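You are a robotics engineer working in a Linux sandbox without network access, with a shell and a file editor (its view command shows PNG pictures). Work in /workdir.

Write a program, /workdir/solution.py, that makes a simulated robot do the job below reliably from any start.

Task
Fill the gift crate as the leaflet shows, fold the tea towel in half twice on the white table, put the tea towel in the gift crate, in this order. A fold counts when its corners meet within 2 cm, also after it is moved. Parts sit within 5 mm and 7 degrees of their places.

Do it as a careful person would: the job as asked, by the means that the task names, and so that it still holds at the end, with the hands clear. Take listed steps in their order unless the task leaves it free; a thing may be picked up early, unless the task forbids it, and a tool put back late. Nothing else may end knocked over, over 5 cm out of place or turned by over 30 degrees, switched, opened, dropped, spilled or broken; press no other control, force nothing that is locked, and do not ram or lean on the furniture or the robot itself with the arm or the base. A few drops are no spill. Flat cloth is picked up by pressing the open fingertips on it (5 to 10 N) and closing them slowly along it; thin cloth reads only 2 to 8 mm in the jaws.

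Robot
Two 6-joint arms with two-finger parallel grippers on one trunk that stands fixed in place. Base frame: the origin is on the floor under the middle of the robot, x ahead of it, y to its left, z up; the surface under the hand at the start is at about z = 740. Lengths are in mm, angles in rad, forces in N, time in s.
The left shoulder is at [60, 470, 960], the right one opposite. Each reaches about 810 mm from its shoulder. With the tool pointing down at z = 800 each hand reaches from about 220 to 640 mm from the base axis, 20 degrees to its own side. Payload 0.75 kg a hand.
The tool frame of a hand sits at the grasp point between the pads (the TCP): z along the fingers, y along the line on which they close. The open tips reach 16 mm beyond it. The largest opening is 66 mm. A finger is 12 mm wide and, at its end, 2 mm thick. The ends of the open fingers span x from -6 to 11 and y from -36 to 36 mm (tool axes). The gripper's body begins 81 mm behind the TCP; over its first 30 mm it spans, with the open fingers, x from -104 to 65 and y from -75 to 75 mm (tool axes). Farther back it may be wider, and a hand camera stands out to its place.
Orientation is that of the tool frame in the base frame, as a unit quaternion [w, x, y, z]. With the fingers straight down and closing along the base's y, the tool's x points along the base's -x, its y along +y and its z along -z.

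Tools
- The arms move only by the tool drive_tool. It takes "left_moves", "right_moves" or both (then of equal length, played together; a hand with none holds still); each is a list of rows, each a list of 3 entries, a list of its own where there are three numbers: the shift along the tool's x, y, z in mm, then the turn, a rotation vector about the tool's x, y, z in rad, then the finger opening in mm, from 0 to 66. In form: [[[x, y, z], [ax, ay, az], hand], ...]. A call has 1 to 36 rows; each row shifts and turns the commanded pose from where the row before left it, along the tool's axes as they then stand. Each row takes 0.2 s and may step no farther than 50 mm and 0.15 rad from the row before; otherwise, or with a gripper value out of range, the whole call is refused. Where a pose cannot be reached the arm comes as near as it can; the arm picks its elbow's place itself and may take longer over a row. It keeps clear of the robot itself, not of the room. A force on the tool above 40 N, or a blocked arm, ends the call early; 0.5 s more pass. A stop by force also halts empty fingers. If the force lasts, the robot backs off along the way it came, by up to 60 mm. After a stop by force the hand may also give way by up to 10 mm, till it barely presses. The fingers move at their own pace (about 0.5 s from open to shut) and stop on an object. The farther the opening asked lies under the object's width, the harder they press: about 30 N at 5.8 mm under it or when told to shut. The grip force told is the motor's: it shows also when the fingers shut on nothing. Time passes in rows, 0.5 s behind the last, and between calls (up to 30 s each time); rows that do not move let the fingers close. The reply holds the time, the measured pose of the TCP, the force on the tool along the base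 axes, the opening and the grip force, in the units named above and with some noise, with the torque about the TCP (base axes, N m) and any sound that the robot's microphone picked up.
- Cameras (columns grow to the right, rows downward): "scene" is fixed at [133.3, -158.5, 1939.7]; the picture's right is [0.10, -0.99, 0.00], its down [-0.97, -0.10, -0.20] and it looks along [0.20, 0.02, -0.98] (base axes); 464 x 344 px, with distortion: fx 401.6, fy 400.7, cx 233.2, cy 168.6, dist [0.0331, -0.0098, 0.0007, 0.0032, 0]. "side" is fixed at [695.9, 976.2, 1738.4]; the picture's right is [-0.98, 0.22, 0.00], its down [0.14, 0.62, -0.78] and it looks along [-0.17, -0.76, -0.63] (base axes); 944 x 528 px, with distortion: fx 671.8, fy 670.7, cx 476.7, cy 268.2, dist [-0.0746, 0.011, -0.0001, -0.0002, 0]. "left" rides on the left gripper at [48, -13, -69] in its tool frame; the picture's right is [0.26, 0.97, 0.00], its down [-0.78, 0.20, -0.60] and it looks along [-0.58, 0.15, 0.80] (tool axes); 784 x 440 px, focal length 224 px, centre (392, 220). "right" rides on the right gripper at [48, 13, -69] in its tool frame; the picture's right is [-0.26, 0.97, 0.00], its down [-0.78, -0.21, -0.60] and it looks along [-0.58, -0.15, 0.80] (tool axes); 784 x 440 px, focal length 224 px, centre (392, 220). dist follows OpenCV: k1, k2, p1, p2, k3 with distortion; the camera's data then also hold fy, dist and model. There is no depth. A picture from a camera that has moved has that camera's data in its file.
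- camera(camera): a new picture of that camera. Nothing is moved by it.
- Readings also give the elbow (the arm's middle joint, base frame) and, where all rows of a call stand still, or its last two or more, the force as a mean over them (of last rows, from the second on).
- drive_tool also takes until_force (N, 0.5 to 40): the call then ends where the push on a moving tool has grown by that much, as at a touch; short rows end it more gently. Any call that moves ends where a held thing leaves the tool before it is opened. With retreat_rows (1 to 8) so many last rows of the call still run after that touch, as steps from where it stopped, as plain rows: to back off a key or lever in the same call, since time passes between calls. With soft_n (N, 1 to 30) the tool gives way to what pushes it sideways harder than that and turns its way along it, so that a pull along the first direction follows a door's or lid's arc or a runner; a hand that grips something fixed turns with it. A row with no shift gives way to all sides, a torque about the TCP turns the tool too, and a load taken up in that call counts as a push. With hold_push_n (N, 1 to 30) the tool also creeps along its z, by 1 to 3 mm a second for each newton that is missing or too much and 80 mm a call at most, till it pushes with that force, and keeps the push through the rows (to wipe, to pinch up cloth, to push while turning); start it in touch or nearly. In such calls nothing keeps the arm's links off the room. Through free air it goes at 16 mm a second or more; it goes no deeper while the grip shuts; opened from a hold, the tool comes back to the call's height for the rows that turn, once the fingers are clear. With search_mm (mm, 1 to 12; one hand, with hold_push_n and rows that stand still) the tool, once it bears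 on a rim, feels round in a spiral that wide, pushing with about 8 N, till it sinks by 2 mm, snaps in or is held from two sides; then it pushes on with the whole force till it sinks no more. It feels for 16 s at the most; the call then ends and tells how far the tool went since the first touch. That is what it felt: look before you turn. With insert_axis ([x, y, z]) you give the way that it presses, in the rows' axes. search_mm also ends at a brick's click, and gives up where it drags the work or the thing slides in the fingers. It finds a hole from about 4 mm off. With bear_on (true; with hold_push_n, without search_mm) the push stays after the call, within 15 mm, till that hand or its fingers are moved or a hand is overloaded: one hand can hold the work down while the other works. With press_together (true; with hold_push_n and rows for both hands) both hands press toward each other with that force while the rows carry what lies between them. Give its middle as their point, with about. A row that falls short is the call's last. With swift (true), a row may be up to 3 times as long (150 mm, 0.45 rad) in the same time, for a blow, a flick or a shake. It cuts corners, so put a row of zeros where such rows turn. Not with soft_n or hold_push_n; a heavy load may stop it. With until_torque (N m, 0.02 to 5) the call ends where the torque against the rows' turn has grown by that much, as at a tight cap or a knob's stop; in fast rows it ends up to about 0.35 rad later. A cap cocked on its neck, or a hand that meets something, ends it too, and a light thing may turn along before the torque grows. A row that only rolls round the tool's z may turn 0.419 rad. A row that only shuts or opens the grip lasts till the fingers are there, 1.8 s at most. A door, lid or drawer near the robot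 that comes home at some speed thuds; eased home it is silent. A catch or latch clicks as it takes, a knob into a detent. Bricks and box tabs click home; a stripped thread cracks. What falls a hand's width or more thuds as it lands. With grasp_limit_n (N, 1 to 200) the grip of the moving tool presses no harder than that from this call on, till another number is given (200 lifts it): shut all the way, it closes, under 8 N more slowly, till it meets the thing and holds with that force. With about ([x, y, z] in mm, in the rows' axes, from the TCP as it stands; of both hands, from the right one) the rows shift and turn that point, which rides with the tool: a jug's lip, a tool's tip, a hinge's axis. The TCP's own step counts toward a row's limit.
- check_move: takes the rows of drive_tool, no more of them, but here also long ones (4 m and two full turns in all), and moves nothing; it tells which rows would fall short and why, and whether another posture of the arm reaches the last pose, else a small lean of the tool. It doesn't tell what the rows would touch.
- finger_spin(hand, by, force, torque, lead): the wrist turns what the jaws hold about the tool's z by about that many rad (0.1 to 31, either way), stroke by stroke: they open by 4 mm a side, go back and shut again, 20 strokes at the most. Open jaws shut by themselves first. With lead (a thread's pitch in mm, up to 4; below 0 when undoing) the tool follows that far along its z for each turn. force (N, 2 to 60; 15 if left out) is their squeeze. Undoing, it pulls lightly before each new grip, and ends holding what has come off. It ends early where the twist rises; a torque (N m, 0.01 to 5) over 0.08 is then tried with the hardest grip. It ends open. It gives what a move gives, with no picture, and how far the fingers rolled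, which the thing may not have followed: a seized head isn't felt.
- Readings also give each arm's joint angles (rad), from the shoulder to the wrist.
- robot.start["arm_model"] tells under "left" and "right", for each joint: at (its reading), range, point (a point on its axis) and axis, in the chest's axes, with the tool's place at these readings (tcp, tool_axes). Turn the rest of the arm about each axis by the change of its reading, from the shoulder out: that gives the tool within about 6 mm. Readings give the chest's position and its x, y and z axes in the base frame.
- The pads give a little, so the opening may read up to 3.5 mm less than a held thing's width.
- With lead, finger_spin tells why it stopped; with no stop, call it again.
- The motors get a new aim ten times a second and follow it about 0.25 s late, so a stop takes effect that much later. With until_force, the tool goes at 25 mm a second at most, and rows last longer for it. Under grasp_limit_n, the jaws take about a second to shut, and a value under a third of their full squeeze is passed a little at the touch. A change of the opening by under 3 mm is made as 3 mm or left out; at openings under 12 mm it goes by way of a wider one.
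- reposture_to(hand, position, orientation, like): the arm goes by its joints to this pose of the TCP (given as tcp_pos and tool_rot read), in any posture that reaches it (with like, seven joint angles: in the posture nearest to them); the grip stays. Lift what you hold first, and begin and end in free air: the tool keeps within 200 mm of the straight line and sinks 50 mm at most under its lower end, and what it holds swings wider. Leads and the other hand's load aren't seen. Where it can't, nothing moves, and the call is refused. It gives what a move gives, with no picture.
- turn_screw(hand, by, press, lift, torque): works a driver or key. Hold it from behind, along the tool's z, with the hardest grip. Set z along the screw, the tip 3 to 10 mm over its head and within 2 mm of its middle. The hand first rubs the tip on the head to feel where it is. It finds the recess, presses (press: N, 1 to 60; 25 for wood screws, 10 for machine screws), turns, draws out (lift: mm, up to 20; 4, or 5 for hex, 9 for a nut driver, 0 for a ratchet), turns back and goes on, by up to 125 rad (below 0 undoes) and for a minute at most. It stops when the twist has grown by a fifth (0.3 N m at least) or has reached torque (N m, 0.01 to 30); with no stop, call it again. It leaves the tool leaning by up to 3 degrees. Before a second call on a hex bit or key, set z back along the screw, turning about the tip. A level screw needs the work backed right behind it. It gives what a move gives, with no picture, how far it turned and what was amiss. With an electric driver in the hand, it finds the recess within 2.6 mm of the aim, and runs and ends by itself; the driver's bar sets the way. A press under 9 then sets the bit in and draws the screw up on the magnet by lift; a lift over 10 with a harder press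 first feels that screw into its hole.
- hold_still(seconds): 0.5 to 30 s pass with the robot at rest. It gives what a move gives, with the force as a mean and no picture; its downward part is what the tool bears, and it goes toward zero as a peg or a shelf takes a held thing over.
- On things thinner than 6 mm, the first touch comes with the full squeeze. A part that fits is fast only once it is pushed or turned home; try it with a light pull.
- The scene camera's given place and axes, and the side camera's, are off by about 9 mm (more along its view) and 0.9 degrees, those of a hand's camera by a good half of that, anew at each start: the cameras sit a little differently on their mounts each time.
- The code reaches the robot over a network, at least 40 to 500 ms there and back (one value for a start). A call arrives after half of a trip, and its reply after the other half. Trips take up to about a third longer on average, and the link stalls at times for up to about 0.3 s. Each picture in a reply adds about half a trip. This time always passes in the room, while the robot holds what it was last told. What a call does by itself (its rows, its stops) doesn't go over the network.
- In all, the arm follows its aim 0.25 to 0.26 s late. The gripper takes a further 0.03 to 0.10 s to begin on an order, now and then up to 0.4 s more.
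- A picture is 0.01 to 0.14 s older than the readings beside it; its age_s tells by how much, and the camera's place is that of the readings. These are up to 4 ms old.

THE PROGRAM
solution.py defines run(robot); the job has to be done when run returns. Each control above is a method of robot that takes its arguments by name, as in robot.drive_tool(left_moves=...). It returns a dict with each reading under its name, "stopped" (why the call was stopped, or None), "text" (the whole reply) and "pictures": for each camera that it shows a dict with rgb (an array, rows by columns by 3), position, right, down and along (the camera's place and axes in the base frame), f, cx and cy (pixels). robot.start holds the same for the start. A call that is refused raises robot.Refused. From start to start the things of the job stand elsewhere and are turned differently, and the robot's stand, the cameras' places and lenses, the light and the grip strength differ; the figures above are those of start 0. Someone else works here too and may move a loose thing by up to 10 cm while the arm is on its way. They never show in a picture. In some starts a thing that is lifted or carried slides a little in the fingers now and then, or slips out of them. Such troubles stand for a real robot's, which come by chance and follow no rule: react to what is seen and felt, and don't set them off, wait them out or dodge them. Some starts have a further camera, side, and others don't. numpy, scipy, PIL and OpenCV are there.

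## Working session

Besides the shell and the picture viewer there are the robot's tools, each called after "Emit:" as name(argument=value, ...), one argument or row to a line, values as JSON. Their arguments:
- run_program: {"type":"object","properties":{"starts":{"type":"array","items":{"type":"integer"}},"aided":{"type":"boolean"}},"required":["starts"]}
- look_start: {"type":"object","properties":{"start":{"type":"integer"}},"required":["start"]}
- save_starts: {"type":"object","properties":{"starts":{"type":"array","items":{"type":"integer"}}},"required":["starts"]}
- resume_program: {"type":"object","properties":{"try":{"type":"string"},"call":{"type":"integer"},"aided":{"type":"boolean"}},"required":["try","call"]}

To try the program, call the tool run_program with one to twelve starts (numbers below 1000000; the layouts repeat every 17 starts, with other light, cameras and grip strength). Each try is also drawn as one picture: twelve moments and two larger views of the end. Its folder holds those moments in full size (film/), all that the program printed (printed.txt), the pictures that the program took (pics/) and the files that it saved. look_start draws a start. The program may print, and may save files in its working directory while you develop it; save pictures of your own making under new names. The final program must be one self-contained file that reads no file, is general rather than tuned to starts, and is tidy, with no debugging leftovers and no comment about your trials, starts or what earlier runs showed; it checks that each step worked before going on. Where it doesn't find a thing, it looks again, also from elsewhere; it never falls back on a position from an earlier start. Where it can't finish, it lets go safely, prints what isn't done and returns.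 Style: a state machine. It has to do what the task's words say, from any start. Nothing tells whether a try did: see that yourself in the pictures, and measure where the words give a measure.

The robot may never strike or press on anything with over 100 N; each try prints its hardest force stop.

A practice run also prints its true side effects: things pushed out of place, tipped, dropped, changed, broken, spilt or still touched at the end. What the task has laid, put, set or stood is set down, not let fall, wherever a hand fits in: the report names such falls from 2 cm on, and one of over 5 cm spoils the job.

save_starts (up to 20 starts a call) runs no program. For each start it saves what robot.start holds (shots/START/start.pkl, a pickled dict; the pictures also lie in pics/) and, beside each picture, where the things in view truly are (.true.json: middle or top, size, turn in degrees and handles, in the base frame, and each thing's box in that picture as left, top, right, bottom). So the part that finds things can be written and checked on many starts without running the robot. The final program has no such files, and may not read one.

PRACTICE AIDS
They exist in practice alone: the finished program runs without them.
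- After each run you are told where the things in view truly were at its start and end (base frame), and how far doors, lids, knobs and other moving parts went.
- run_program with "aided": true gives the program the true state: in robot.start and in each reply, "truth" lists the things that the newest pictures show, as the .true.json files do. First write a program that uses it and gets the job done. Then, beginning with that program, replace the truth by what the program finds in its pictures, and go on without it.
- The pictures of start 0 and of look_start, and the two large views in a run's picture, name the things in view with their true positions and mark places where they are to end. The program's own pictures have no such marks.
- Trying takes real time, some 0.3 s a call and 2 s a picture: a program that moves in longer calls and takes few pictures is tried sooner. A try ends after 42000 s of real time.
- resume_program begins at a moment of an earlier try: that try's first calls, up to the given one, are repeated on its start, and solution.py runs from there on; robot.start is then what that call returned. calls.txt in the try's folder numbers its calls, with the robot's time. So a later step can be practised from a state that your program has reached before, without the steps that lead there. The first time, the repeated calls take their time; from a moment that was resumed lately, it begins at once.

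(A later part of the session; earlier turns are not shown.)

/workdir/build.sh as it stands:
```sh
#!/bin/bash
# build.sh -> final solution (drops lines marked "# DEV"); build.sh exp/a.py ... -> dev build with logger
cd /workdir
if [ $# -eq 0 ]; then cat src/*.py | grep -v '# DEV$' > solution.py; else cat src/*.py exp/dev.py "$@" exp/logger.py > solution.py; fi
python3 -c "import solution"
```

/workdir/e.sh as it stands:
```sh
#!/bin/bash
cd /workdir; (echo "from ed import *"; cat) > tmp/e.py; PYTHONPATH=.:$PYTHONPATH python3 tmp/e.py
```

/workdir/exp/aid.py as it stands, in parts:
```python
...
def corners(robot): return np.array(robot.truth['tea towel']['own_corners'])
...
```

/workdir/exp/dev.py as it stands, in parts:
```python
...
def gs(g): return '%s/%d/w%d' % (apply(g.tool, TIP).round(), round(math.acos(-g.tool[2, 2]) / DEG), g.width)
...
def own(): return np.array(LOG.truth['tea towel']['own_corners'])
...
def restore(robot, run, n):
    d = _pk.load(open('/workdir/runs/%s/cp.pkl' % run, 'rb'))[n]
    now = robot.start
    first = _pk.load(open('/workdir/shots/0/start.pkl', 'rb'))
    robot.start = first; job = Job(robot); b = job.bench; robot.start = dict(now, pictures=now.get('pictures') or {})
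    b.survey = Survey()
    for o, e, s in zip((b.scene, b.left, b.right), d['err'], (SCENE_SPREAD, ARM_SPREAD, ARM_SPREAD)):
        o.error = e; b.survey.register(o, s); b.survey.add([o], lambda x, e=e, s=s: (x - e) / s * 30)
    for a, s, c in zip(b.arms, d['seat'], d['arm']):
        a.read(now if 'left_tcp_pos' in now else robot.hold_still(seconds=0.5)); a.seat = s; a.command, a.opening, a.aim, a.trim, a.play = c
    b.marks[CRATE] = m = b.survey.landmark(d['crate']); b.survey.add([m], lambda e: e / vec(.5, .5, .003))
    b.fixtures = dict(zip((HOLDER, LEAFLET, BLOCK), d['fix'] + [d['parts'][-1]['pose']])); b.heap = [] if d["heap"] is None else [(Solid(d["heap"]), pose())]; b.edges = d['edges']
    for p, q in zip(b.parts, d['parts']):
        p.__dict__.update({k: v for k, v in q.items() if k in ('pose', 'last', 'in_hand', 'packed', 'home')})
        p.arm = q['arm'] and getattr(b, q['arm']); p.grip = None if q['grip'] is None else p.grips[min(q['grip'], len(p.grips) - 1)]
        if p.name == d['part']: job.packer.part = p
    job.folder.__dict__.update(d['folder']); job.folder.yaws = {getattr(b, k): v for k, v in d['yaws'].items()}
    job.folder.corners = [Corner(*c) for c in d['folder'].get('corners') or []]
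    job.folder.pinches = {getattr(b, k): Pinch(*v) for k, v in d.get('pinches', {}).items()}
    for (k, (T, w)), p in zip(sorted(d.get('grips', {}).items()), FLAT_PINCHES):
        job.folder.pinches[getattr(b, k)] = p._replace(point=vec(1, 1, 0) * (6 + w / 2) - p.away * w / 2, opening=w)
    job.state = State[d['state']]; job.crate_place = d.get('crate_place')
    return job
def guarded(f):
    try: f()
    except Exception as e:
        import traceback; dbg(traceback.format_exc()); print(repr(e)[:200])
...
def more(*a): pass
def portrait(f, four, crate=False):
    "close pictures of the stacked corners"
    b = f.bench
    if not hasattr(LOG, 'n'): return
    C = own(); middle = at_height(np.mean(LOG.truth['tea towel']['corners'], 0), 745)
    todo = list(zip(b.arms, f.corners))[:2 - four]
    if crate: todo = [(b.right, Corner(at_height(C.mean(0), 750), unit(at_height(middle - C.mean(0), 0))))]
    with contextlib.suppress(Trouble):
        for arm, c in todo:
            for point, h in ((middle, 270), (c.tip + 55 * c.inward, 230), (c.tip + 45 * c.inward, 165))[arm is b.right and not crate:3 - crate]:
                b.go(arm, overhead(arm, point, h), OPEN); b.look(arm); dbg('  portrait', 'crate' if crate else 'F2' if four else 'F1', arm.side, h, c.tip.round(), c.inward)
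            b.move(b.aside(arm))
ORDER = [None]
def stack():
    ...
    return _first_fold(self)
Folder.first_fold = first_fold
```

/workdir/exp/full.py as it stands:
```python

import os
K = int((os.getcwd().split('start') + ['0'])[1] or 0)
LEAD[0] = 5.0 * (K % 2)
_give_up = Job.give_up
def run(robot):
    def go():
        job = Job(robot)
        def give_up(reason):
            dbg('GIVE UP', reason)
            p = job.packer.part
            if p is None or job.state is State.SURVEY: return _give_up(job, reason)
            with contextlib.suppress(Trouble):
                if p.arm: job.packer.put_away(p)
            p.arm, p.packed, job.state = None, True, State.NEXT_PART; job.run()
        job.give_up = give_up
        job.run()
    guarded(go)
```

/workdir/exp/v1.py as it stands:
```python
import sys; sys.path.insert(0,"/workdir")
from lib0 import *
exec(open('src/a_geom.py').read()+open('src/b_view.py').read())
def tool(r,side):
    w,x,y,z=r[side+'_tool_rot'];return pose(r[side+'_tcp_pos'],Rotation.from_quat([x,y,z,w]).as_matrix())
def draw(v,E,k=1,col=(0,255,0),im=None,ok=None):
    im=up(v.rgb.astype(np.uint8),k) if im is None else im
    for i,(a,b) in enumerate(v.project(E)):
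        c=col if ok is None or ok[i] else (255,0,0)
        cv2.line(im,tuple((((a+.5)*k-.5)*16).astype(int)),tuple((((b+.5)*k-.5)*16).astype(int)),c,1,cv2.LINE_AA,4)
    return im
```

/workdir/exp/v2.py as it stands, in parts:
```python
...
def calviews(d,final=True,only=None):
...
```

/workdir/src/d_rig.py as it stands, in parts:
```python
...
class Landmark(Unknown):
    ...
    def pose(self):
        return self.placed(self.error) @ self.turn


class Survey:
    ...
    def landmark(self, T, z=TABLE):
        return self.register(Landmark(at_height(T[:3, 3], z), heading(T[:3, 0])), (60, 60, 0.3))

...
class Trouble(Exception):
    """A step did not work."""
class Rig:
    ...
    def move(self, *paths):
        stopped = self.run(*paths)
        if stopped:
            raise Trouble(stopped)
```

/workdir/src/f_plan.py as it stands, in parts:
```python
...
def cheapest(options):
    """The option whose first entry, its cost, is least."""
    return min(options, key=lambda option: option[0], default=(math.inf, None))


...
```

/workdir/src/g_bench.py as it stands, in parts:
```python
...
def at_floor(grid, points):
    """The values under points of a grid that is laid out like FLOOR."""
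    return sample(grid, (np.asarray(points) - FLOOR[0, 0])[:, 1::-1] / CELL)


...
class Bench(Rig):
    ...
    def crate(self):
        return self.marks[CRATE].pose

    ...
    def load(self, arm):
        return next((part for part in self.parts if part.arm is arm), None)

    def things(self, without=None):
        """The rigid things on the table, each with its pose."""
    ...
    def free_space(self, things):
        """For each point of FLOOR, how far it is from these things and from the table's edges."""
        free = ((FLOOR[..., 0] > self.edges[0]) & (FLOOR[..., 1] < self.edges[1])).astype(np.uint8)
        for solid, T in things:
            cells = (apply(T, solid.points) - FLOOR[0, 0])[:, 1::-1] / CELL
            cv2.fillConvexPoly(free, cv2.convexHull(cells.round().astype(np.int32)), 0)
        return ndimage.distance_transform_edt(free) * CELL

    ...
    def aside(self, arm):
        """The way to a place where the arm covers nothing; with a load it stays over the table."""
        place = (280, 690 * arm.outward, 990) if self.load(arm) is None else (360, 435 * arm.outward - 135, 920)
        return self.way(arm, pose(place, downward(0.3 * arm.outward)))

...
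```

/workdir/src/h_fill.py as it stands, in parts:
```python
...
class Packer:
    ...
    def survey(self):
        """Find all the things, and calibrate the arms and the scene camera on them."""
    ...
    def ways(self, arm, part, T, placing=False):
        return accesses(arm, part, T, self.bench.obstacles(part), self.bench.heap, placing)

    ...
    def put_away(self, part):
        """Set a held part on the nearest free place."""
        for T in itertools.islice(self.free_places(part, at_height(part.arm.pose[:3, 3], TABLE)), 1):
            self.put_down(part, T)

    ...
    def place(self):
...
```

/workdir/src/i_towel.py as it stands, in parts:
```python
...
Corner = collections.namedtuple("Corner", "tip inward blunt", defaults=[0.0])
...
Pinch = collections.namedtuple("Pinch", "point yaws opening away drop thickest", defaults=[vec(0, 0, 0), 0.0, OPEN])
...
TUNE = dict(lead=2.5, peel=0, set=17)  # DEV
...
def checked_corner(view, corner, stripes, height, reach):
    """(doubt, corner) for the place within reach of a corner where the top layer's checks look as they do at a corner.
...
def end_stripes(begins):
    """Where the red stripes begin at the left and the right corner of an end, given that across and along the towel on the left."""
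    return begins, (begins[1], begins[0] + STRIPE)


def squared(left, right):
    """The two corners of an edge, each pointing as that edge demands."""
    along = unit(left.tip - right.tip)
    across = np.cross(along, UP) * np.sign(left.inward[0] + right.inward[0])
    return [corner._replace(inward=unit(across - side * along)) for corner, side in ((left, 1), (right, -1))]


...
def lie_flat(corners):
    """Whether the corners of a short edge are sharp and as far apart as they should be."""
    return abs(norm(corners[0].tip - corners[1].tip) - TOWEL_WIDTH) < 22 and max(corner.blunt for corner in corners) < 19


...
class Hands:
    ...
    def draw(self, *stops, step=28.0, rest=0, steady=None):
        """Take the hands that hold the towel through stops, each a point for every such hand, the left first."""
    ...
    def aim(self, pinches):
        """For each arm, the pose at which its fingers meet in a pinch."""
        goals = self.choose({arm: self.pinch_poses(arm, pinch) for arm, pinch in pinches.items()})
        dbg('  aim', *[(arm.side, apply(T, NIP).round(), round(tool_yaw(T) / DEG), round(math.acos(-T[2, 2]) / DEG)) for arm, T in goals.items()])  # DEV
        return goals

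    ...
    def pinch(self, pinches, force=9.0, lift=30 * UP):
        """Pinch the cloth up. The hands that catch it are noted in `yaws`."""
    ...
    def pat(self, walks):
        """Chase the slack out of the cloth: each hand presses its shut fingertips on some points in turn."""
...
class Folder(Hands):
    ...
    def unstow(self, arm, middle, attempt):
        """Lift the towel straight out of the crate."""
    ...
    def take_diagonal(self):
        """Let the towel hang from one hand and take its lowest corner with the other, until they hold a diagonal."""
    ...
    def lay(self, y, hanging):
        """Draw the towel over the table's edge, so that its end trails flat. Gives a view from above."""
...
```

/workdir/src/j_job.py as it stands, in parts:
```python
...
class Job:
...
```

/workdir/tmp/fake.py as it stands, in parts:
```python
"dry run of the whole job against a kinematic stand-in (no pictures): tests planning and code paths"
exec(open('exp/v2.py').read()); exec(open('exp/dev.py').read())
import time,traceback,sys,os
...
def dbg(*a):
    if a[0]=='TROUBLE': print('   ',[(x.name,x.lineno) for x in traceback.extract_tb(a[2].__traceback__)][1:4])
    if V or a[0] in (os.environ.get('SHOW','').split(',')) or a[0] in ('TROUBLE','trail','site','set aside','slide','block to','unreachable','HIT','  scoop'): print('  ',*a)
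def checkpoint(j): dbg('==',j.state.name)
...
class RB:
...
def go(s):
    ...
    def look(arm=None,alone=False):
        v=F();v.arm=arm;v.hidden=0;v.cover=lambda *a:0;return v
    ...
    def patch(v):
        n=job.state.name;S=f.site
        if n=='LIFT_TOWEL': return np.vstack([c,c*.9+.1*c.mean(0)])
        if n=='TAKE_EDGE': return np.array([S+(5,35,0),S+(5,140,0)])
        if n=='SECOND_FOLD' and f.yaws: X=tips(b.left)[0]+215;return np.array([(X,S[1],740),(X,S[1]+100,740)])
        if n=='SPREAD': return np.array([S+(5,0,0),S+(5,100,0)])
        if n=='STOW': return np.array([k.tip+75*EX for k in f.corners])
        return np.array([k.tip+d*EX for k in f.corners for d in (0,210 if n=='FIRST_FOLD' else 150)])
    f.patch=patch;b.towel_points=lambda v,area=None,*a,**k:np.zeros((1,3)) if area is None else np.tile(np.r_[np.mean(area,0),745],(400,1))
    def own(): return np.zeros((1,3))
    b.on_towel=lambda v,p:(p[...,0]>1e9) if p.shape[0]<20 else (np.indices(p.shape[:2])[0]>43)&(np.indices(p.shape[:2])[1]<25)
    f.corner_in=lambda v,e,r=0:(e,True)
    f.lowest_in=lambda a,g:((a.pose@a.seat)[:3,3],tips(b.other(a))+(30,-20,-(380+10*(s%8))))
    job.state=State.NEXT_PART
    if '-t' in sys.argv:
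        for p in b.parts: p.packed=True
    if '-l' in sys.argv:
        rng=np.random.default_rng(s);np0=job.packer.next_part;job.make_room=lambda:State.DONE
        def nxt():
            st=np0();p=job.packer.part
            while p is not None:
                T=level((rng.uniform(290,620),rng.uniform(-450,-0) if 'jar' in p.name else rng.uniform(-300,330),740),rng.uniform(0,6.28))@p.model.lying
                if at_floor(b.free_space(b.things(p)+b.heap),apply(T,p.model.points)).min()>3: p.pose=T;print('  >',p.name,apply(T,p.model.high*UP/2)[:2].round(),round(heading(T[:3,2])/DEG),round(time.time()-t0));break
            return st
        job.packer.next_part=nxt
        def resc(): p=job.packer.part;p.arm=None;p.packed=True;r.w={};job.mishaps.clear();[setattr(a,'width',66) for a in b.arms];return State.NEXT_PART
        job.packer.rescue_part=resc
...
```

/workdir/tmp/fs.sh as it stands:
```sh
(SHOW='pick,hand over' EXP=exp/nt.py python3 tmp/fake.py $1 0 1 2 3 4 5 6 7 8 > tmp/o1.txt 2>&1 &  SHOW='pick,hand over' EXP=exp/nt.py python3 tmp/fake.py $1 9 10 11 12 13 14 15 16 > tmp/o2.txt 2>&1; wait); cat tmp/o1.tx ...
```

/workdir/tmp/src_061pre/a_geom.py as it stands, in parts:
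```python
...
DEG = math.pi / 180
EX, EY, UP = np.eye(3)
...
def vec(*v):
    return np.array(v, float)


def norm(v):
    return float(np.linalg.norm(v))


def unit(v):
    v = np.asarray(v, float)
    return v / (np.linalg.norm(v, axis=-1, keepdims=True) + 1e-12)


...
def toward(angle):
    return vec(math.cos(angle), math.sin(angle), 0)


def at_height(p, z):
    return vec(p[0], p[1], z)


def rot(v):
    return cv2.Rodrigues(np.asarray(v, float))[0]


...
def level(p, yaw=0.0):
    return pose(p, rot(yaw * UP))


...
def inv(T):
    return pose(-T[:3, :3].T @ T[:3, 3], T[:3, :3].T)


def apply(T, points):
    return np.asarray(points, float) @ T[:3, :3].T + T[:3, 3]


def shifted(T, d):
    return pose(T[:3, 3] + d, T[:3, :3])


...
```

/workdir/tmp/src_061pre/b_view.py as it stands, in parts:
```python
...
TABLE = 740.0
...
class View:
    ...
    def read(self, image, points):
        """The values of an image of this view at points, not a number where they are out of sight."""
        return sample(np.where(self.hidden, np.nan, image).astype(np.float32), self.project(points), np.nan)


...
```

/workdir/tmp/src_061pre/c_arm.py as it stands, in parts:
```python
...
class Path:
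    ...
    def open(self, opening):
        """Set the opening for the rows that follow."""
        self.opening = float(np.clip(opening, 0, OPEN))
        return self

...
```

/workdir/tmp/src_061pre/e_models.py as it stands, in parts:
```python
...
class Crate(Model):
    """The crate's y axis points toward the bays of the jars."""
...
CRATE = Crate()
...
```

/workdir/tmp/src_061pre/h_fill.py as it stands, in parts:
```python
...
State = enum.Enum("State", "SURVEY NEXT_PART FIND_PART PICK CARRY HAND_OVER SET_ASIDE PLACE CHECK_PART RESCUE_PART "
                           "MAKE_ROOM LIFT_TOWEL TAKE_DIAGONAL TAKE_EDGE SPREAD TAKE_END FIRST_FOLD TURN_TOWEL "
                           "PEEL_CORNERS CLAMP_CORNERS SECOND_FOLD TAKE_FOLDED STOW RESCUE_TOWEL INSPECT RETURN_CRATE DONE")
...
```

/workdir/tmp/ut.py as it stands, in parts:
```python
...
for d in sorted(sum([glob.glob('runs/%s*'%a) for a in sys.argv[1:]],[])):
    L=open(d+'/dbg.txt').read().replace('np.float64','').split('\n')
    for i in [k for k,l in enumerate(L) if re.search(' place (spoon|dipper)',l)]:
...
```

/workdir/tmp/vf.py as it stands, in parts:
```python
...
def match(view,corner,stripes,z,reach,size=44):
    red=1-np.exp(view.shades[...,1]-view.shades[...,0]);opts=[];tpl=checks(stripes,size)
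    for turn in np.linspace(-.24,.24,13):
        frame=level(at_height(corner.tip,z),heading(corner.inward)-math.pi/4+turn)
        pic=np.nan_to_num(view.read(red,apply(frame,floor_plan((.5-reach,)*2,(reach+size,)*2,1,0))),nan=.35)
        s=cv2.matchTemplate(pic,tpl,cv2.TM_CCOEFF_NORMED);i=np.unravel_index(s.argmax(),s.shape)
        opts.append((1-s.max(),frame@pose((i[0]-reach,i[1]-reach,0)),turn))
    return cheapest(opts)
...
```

```bash
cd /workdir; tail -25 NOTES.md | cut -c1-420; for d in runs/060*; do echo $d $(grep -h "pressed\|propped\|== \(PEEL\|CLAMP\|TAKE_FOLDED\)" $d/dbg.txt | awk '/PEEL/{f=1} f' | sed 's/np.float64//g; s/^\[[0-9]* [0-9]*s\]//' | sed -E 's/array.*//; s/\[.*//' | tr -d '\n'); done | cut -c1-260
```

```text
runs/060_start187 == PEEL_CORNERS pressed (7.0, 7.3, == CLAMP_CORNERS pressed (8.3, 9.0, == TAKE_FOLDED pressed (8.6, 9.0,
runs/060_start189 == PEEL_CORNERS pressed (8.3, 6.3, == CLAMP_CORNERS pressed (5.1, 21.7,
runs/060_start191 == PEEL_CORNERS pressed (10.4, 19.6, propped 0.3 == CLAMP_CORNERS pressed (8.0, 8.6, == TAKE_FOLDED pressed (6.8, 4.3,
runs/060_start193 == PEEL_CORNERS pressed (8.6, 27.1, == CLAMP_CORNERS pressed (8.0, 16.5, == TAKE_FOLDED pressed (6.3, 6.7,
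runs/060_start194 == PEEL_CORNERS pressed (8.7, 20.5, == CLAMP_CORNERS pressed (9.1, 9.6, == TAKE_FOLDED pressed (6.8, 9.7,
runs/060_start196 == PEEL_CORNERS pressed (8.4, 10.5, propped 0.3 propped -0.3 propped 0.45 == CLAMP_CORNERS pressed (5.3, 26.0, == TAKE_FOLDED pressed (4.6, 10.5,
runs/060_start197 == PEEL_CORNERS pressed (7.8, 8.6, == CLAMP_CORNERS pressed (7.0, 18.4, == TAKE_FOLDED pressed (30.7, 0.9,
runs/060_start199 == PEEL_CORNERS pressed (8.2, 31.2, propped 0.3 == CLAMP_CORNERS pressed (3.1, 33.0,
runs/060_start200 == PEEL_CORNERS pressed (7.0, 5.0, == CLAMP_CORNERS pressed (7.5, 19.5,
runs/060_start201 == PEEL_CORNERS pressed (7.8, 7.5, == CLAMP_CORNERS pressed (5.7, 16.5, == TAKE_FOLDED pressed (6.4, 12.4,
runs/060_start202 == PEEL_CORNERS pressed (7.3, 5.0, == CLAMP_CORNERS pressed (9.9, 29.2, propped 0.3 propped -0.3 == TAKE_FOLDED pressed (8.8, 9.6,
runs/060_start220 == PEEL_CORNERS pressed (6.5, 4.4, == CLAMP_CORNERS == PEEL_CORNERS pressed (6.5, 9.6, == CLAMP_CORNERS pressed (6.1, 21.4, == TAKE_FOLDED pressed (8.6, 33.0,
```

```bash
cd /workdir && ./e.sh <<'E'
sub('i_towel','''            lead = -TUNE['lead'] * (pinch.drop''','''            lead = -3 * (pinch.drop''')
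sub('i_towel','TUNE = dict(lead=2.5, peel=0, set=17)','TUNE = dict(peel=0, set=17)')
sub('i_towel','''top.tip - corner.tip - 2.5 * rot(-arm.outward * math.pi / 4 * UP) @ -corner.inward''','''top.tip - corner.tip - 2 * arm.outward * EY''')
sub('i_towel','''left.tip + 6 * unit(left.tip - right.tip)), right], -2)''','''left.tip + 7 * unit(left.tip - right.tip)), right], -1)''')
sub('i_towel','''            room = at_floor(bench.free_space(bench.things()), points)
            bench.heap = []
            if np.median(room) == 0:
                self.unstow(arm, middle, attempt)
            else:
''','''            bench.heap = []
            if abs(apply(inv(bench.crate), middle)[:2]).max() < Crate.INNER:
                self.unstow(arm, middle, attempt)
            else:
                room = at_floor(bench.free_space(bench.things()), points)
''')
E
python - <<'E'
s=open('exp/dev.py').read()
a=s.index('def portrait(');b=s.index('ORDER = [None]')
s=s[:a]+'''CYCLES = [0, 0]
def lenient(f, bad=None):
    if bad: dbg('REJECT')
    return bad is not None or f.refolds >= 1
def again(f):
    if CYCLES[0] < 2: raise Trouble('again')
def layers(T):
    C = own()
    if len(C) < 4 or not ORDER[0]: return []
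    return [tuple(int(x) for x in c.round()) for c in apply(inv(T), C[list(ORDER[0])] + (3, -2, 0))]
def troubled(job, trouble, fallback):
    import traceback
    dbg('TROUBLE', job.state.name, trouble if isinstance(trouble, Trouble) else traceback.format_exc(), [(x.name, x.lineno) for x in traceback.extract_tb(trouble.__traceback__)][1:4])
    if str(trouble) != 'again': [job.bench.look(a) for a in (*job.bench.arms, None)]
    if fallback is State.RESCUE_TOWEL and CYCLES[0] >= 2 + CYCLES[1] or job.state is State.RESCUE_TOWEL and job.mishaps[fallback, job.packer.part] > 3: job.mishaps[fallback, job.packer.part] += 9
_lift_towel = Folder.lift_towel
def lift_towel(self):
    CYCLES[0] += 1; dbg('CYCLE', CYCLES[0]); ORDER[0] = None; tune(CYCLES[0])
    return _lift_towel(self)
Folder.lift_towel = lift_towel
def tune(n): pass
def second_pat(f, frame):
    left, c = f.left, f.corners[0]
    point = c.tip + 22 * c.inward + 3 * UP
    with contextlib.suppress(Trouble):
        f.bench.move(f.bench.aside(f.right))
        f.bench.go(left, shifted(f.aim({left: Pinch(point, range(6), 0)})[left], 55 * UP), 0)
        f.pat({left: [point]})
'''+s[b:]
s=s.replace("('pose', 'last', 'in_hand', 'packed', 'home')","('pose', 'last', 'in_hand', 'packed', 'home', 'checked')")
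s=s.replace("Folder.first_fold = first_fold","Folder.first_fold = first_fold")
open('exp/dev.py','w').write(s)
open('exp/full.py','w').write('''
import os
K = int((os.getcwd().split('start') + ['0'])[1] or 0)
def tune(n):
    TUNE['peel'] = 20 * ((K + n) % 3); dbg('TUNE', TUNE)
_give_up = Job.give_up
def run(robot):
    def go():
        job = Job(robot)
        def give_up(reason):
            dbg('GIVE UP', reason)
            p = job.packer.part
            if p is None or job.state is State.SURVEY: return _give_up(job, reason)
            with contextlib.suppress(Trouble):
                if p.arm: job.packer.put_away(p)
            p.arm, p.packed, p.checked, job.state = None, True, True, State.NEXT_PART; job.run()
        job.give_up = give_up
        job.run()
    guarded(go)
''')
s=open('tmp/fake.py').read()
s=s.replace("""        if n=='STOW': return np.array([k.tip+75*EX for k in f.corners])
        return np.array([k.tip+d*EX for k in f.corners for d in (0,210 if n=='FIRST_FOLD' else 150)])""","""        if n=='CHECK_FIRST': return apply(f.place,np.array([(x,y,0) for x in (-105,105) for y in (-150,150)]))
        if n=='CHECK_SECOND': return apply(f.place,np.array([(x,y,0) for x in (-75,75) for y in (-105,105)]))
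        return np.array([k.tip+d*EX for k in f.corners for d in (0,150)])""")
s=s.replace("if n=='LIFT_TOWEL': return","if n=='LIFT_TOWEL' and CYCLES[0]>1: return f.place[:3,3]+np.array([(0,0,0),(1,1,0)])\n        if n=='LIFT_TOWEL': return")
s=s.replace("np.zeros((1,3)) if area is None","np.tile(b.crate[:3,3],(400,1)) if area is None")
s=s.replace("f.corner_in=lambda v,e,r=0:(e,True)","f.corner_in=lambda v,e,*a:(e,True);globals()['checked_corner']=lambda v,c,*a:(.1,c);CYCLES[0]=0 if '-2' in sys.argv else 5;CYCLES[1]=1")
s=s.replace("if n=='LIFT_TOWEL' and CYCLES[0]>1:","if n=='LIFT_TOWEL' and CYCLES[0]==2:")
s=s.replace("for p in b.parts: p.packed=True","for p in b.parts: p.packed=p.checked=True")
s=s.replace("""    if a[0]=='TROUBLE': print('   ',[(x.name,x.lineno) for x in traceback.extract_tb(a[2].__traceback__)][1:4])
""","")
s=s.replace("job.make_room=lambda:State.DONE","job.filled=lambda:State.DONE").replace("p.arm=None;p.packed=True;r.w","p.arm=None;p.packed=p.checked=True;r.w")
open('tmp/fake.py','w').write(s)
E
./build.sh exp/full.py && head -5 exp/v2.py && (timeout 560 python tmp/fake.py -t -2 0 3 6 7 > tmp/o1.txt 2>&1 & timeout 560 python tmp/fake.py -t -2 5 15 1 2 > tmp/o2.txt 2>&1; wait; cut -c1-220 tmp/o1.txt tmp/o2.txt)
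```

```text
import sys, os; sys.path.insert(0,"/workdir")
from lib0 import *
for _f in sorted(glob.glob('src/*.py')): exec(compile(open(_f).read(),_f,'exec'))
exec('def tool'+open('exp/v1.py').read().split('def tool')[1])
def g6(g): return np.r_[g[:3], g[3:] / DEG].round(1)
   site [ 260. -100.  740.] 233.96179403673304 -341.6990864880413
   TROUBLE CHECK_STOWED again [('check_stowed', 955), ('again', 91)]
The crate is filled, and the folded towel lies in it.
0 DONE sim 696 cpu 21
   site [310.   0. 740.] 349.51920611726615 -220.69908648804127
   TROUBLE CHECK_STOWED again [('check_stowed', 955), ('again', 91)]
The crate is filled, and the folded towel lies in it.
3 DONE sim 731 cpu 19
   site [310.  20. 740.] 292.55130680806974 -200.36534668857013
   TROUBLE CHECK_STOWED again [('check_stowed', 955), ('again', 91)]
   HIT LIFT_TOWEL -13 None
The crate is filled, and the folded towel lies in it.
6 DONE sim 732 cpu 22
   site [310. -50. 740.] 238.07324303790153 -73.82630230142175
   slide [   0.   -211.17    0.  ] -6.0 None
   HIT MAKE_ROOM -4 None
   slide [0. 4. 0.] -6.0 None
   site [310. -50. 740.] 238.07324303790153 -289.0000000000001
   TROUBLE CHECK_STOWED again [('check_stowed', 955), ('again', 91)]
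   slide [  0.   197.17   0.  ] -6.0 None
   HIT RETURN_CRATE -7 None
   slide [ 0. -4.  0.] -6.0 None
The crate is filled, and the folded towel lies in it.
7 DONE sim 860 cpu 20
   site [260.   0. 740.] 275.61755403508494 -42.82630230142172
   slide [   0.   -192.17    0.  ] -174.0 None
   HIT MAKE_ROOM -5 None
   slide [0. 4. 0.] -174.0 None
   site [260.   0. 740.] 275.61755403508494 -238.99999999999994
   TROUBLE CHECK_STOWED again [('check_stowed', 955), ('again', 91)]
   slide [  0.   178.17   0.  ] -174.0 None
   HIT RETURN_CRATE -4 None
   slide [ 0. -4.  0.] -174.0 None
The crate is filled, and the folded towel lies in it.
5 DONE sim 858 cpu 25
   site [260.   0. 740.] 247.34526096760368 -20.925361219674613
   slide [   0.   -214.07    0.  ] 10.0 None
   HIT MAKE_ROOM -4 None
   slide [0. 4. 0.] 10.0 None
   site [260.   0. 740.] 247.34526096760368 -238.99999999999997
   TROUBLE CHECK_STOWED again [('check_stowed', 955), ('again', 91)]
   slide [  0.   200.07   0.  ] 10.0 None
   HIT RETURN_CRATE -7 None
   slide [ 0. -4.  0.] 10.0 None
The crate is filled, and the folded towel lies in it.
15 DONE sim 858 cpu 21
   site [310.   0. 740.] 298.0430782746449 -94.22158969733016
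   slide [   0.   -140.78    0.  ] -93.0 None
   HIT MAKE_ROOM -4 None
   slide [0. 4. 0.] -93.0 None
   site [310.   0. 740.] 298.0430782746449 -239.0
   TROUBLE CHECK_STOWED again [('check_stowed', 955), ('again', 91)]
   slide [  0.   126.78   0.  ] -93.0 None
   HIT RETURN_CRATE -4 None
   slide [ 0. -4.  0.] -93.0 None
The crate is filled, and the folded towel lies in it.
1 DONE sim 814 cpu 21
   site [310. -10. 740.] 240.0970188405698 -194.43938694502762
   slide [  0.   -50.56   0.  ] -92.0 None
   HIT MAKE_ROOM -4 None
   slide [-0.  4.  0.] -92.0 None
   site [310. -10. 740.] 240.0970188405698 -248.99999999999997
   TROUBLE CHECK_STOWED again [('check_stowed', 955), ('again', 91)]
   slide [-0.   36.56  0.  ] -92.0 None
   HIT RETURN_CRATE -4 None
   slide [-0. -4.  0.] -92.0 None
The crate is filled, and the folded towel lies in it.
2 DONE sim 795 cpu 19
```

```bash
cd /workdir && (timeout 280 python tmp/fake.py -t -2 -v 6 2>&1 | grep -A14 "CYCLE 2" | cut -c1-200) ; cat > tmp/far.py <<'E'
exec(open('exp/v2.py').read()); exec(open('exp/dev.py').read())
def dbg(*a): pass
class RB:
    Refused=type("R",(Exception,),{})
r=RB();r.start,th=load(0);job=Job(r);b=job.bench
b.marks[CRATE]=b.survey.landmark(level((394,-293,740),-89*DEG));b.edges=(270,445)
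p=[p for p in b.parts if 'yellow' in p.name][0];g=[p for p in b.parts if 'green' in p.name][0];g.pose=level((739,-212,740))
for xy in ((804,-391),(780,-391),(830,-391),(810,-250),(790,-150),(800,-560)):
    p.pose=level((*xy,740));w=job.packer.ways(b.right,p,p.pose)
    print(xy,round(norm((p.pose[:3,3]-b.right.shoulder)[:2])),[(round(c,1),gs(gr)) for c,gr,T in w])
E
python tmp/far.py
```

```text
   CYCLE 2
     aim ('right', array([ 593., -402.,  753.]), 57, 21)
      off [-0.  0.  0. -0. -0.  0.]
     pressed (2, 0.1, array([-4., -1., -8.]), 1) [0. 0. 0.]
     lifted [2] [0. 0. 0.]
     hit right 26 42 -3 [ 581. -392. 1170.] []
     hit right 27 42 -13 [ 578. -386. 1177.] []
     hit right 28 42 -13 [ 575. -380. 1183.] []
     hit right 29 42 -10 [ 572. -375. 1189.] []
     hit right 30 42 -5 [ 569. -369. 1195.] []
   HIT LIFT_TOWEL -13 None
     drew [2] [ 543. -327. 1260.] | [0. 0. 0.]
   == TAKE_DIAGONAL
     drew [2] [ 360.   50. 1336.] | [0. 0. 0.]
     lowest [390.  30. 896.] 2.051125378531534e-12 true [-390.  -30. -896.]
(804, -391) 748 [(np.float64(16.4), '[ 4. -0. 49.]/74/w44')]
(780, -391) 724 [(np.float64(6.7), '[ 4. -0. 38.]/45/w44'), (np.float64(6.9), '[ 5. -0. 39.]/55/w44'), (np.float64(7.1), '[ 4. -0. 46.]/45/w44'), (np.float64(7.2), '[ 5. -0. 47.]/55/w44'), (np.float64(9.6), '[ 4. -0. 48.]/65/w44'), (np.float64(10.6), '[ 4. -0. 49.]/74/w44')]
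(830, -391) 774 []
(810, -250) 782 []
(790, -150) 797 []
(800, -560) 745 [(np.float64(14.5), '[ 4. -0. 49.]/74/w44')]
```

```bash
cd /workdir && grep -n -A3 "^ROOM" src/f_plan.py; sed -n '/    def strain/,/    def between/p' src/c_arm.py; python - <<'E'
import pickle,numpy as np
L=pickle.load(open('tmp/lay.pkl','rb'))
for s in range(17):
    l=L[s];print(s,l['C'][:2,3].round(),round(np.degrees(np.arctan2(l['C'][1,0],l['C'][0,0]))),[int(np.hypot(*(l[k][:2,3]-(60,-470)))) for k in l if 'jar' in k])
E
```

```text
78:ROOM = Solid(box((100, -1100, 600), (900, 600, TABLE)), box((-200, -800, 600), (160, 800, 852)),
79-             box((815, -1100, 600), (950, 1100, 1500)), box((470, -1100, 1380), (950, 1100, 1500)))
80-STAND = Solid(box((-200, -800, 600), (165, 800, 865)))
81-MEETINGS = [vec(400, 0, 880), vec(360, -50, 880), vec(360, 50, 880)]
    def strain(self, T):
        """How awkward it is to hold the tool at T; infinite where it is out of easy reach."""
        spare = self.upper + self.fore - norm(T[:3, 3] - T[:3, 2] * self.length - self.shoulder - self.error[6:9])
        if not 8 < spare < 470:
            return math.inf
        q = self.joints_for(T)
        if q[4] < 0.22 or (q < self.limits[:, 0] + 0.04).any() or (q > self.limits[:, 1] - 0.04).any():
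            return math.inf
        return 3 * ramp(spare, 90, 8) ** 2 + 2 * ramp(q[4], 0.7, 0.22) ** 2 + (q[3] / 2) ** 2 + (q[5] / 3) ** 4

    def between(self, A, B, step, eased=False):
0 [ 435. -477.] 89 [487, 583, 626, 581]
1 [ 430. -234.] -93 [651, 735, 630, 619]
2 [ 435. -332.] -92 [632, 462, 681, 591]
3 [ 482. -356.] -179 [568, 525, 665, 731]
4 [ 423. -270.] 93 [630, 651, 625, 553]
5 [ 410. -189.] -174 [641, 685, 554, 718]
6 [ 618. -385.] -56 [465, 771, 654, 570]
7 [ 444. -220.] -6 [686, 373, 609, 586]
8 [ 439. -323.] -102 [661, 702, 602, 553]
9 [ 429. -357.] 98 [595, 633, 666, 475]
10 [ 416. -375.] 85 [514, 656, 630, 623]
11 [ 416. -197.] 88 [597, 669, 558, 808]
12 [ 420. -261.] 86 [631, 628, 556, 663]
13 [ 393. -295.] -89 [628, 642, 660, 726]
14 [ 438. -345.] -91 [644, 487, 595, 616]
15 [ 460. -175.] 10 [420, 753, 656, 694]
16 [ 399. -280.] -91 [635, 571, 574, 705]
```

```bash
cd /workdir && ./e.sh <<'E'
cut('i_towel','''            self.draw([at_height(middle, TABLE + 200)], [at_height(middle, TABLE + 400)],''','''    def take_diagonal(''','''            self.draw([at_height(middle, TABLE + 340)], [vec(380, middle[1] + 70, TABLE + 520)], step=16)

''')
E
./build.sh exp/full.py && (timeout 570 python tmp/fake.py -2 6 3 4 8 9 11 > tmp/o1.txt 2>&1 & timeout 570 python tmp/fake.py -2 5 15 12 13 14 16 > tmp/o2.txt 2>&1; wait; cut -c1-200 tmp/o1.txt tmp/o2.txt | grep -v "slide\|site\|again\|The crate\|HIT [MR]")
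```

```text
   set aside [430.  -8. 740.]
6 DONE sim 996 cpu 22
3 DONE sim 965 cpu 28
4 DONE sim 1045 cpu 34
8 DONE sim 1037 cpu 39
9 DONE sim 941 cpu 39
   set aside [430.  16. 740.]
11 DONE sim 1078 cpu 46
5 DONE sim 1095 cpu 28
   set aside [526.  64. 740.]
15 DONE sim 1130 cpu 31
12 DONE sim 1049 cpu 35
13 DONE sim 927 cpu 39
14 DONE sim 912 cpu 39
16 DONE sim 1053 cpu 42
```

```bash
cd /workdir && cat > tmp/te.py <<'E'
"offline test of take_end's template on recorded views"
exec(open('exp/v2.py').read())
def dbg(*a): pass
own=lambda:np.zeros((1,3))
b=Bench.__new__(Bench);b.things=lambda:[];f=Folder.__new__(Folder);f.bench=b
for d in sorted(sum([glob.glob('runs/%s*'%a) for a in sys.argv[1:]],[])):
    L=open(d+'/dbg.txt').read().split('\n');run=d.split('/')[1]
    for i in [k for k,l in enumerate(L) if '== TAKE_END' in l]:
        ms=[m for m in (re.match(r'\[(\d+) \d+s\]   corner (\w+) True \[(.*?)\] (-?\d+) (\d+) true \[(.*?)\]',l) for l in L[i:i+8]) if m][:2]
        if len(ms)<2: continue
        V=calviews(run,final=False,only=[int(m[1]) for m in ms]);views=[V[int(m[1])] for m in ms]
        cs=[Corner(vec(*map(float,m[3].split()),740),toward(int(m[4])*DEG),int(m[5])) for m in ms];tr=[c.tip+vec(*map(float,m[6].split())) for c,m in zip(cs,ms)]
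        cs=squared(*cs);o=[]
        for be in itertools.product((6,24),(12,30)):
            ds,fo=zip(*(checked_corner(*e,2,7) for e in zip(views,cs,end_stripes(be))));o.append((np.mean(ds),be,fo,ds))
        _,be,fo,ds=cheapest(o)
        print(run[-7:],lie_flat(cs),be,np.round(ds,2),round(sorted(x[0] for x in o)[1],2),*[(a.tip-c.tip)[:2].round().astype(int) for a,c in zip(fo,cs)],'true',*[(t-a.tip).round().astype(int) for t,a in zip(tr,fo)])
E
timeout 500 python tmp/te.py 060 054 2>&1 | cut -c1-150
```

```text
tart170 True (24, 30) [0.07 0.06] 0.34 [ 1 -1] [ 1 -1] true [-2  3  1] [-8  5  1]
tart171 True (24, 12) [0.1  0.09] 0.25 [0 0] [-1 -4] true [-1  0  1] [0 1 1]
tart172 True (24, 12) [0.1  0.09] 0.22 [0 1] [-1 -4] true [3 3 1] [5 7 4]
tart173 True (24, 12) [0.11 0.1 ] 0.2 [0 0] [ 2 -5] true [ 0 -2  1] [-1  1  1]
tart175 False (24, 30) [0.08 0.3 ] 0.23 [0 0] [ 4 -7] true [-3 -1  5] [-9 56  1]
tart175 True (24, 12) [0.07 0.07] 0.28 [-1  0] [ 1 -2] true [-3 -2  1] [-2  2  1]
tart177 True (24, 12) [0.11 0.08] 0.2 [1 0] [ 1 -4] true [ 4 -2  1] [4 2 1]
tart178 True (24, 12) [0.14 0.09] 0.23 [ 0 -1] [ 2 -5] true [0 2 1] [-1  6  1]
tart181 True (24, 12) [0.09 0.08] 0.23 [0 1] [ 2 -5] true [ 4 -3  1] [1 3 2]
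tart185 True (24, 12) [0.12 0.09] 0.23 [-2  0] [ 3 -3] true [2 1 1] [0 2 1]
tart186 True (24, 12) [0.12 0.08] 0.29 [-1 -3] [ 2 -5] true [0 5 7] [-3  5  1]
tart187 False (24, 12) [0.08 0.09] 0.29 [1 0] [5 6] true [-2  1  1] [-6 54  2]
tart187 False (24, 30) [0.08 0.21] 0.24 [1 1] [ 4 -6] true [-3  1  1] [-3 59  3]
tart187 True (24, 12) [0.08 0.06] 0.28 [-1  0] [ 1 -2] true [-2  1  1] [-2  2  1]
tart189 True (24, 12) [0.08 0.08] 0.23 [0 1] [ 2 -5] true [1 4 1] [4 6 3]
tart191 True (24, 12) [0.09 0.1 ] 0.22 [0 2] [ 2 -5] true [1 0 1] [3 3 1]
tart193 True (24, 12) [0.12 0.08] 0.32 [0 0] [ 2 -4] true [3 0 1] [5 4 1]
tart194 True (24, 12) [0.09 0.08] 0.23 [0 0] [ 1 -4] true [4 0 1] [7 3 1]
tart196 True (24, 12) [0.07 0.08] 0.26 [0 0] [ 0 -4] true [-2  2  1] [1 4 1]
tart197 True (24, 12) [0.08 0.08] 0.21 [0 1] [ 1 -5] true [0 3 1] [2 5 1]
tart199 True (24, 12) [0.11 0.1 ] 0.19 [1 0] [ 1 -6] true [ 3 -2  1] [4 2 1]
tart200 True (24, 12) [0.11 0.1 ] 0.21 [0 0] [ 2 -6] true [0 3 1] [2 5 1]
tart201 True (24, 12) [0.07 0.07] 0.31 [ 0 -1] [ 0 -3] true [2 2 1] [5 2 1]
tart202 True (6, 12) [0.07 0.07] 0.32 [1 3] [-1  1] true [4 1 1] [2 1 1]
tart220 True (24, 12) [0.07 0.08] 0.27 [-2 -1] [ 1 -4] true [-3  1  1] [-4  3  1]
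```

```bash
cd /workdir && cp -r src tmp/src_061 && ./build.sh exp/full.py
```

```text
(no output)
```

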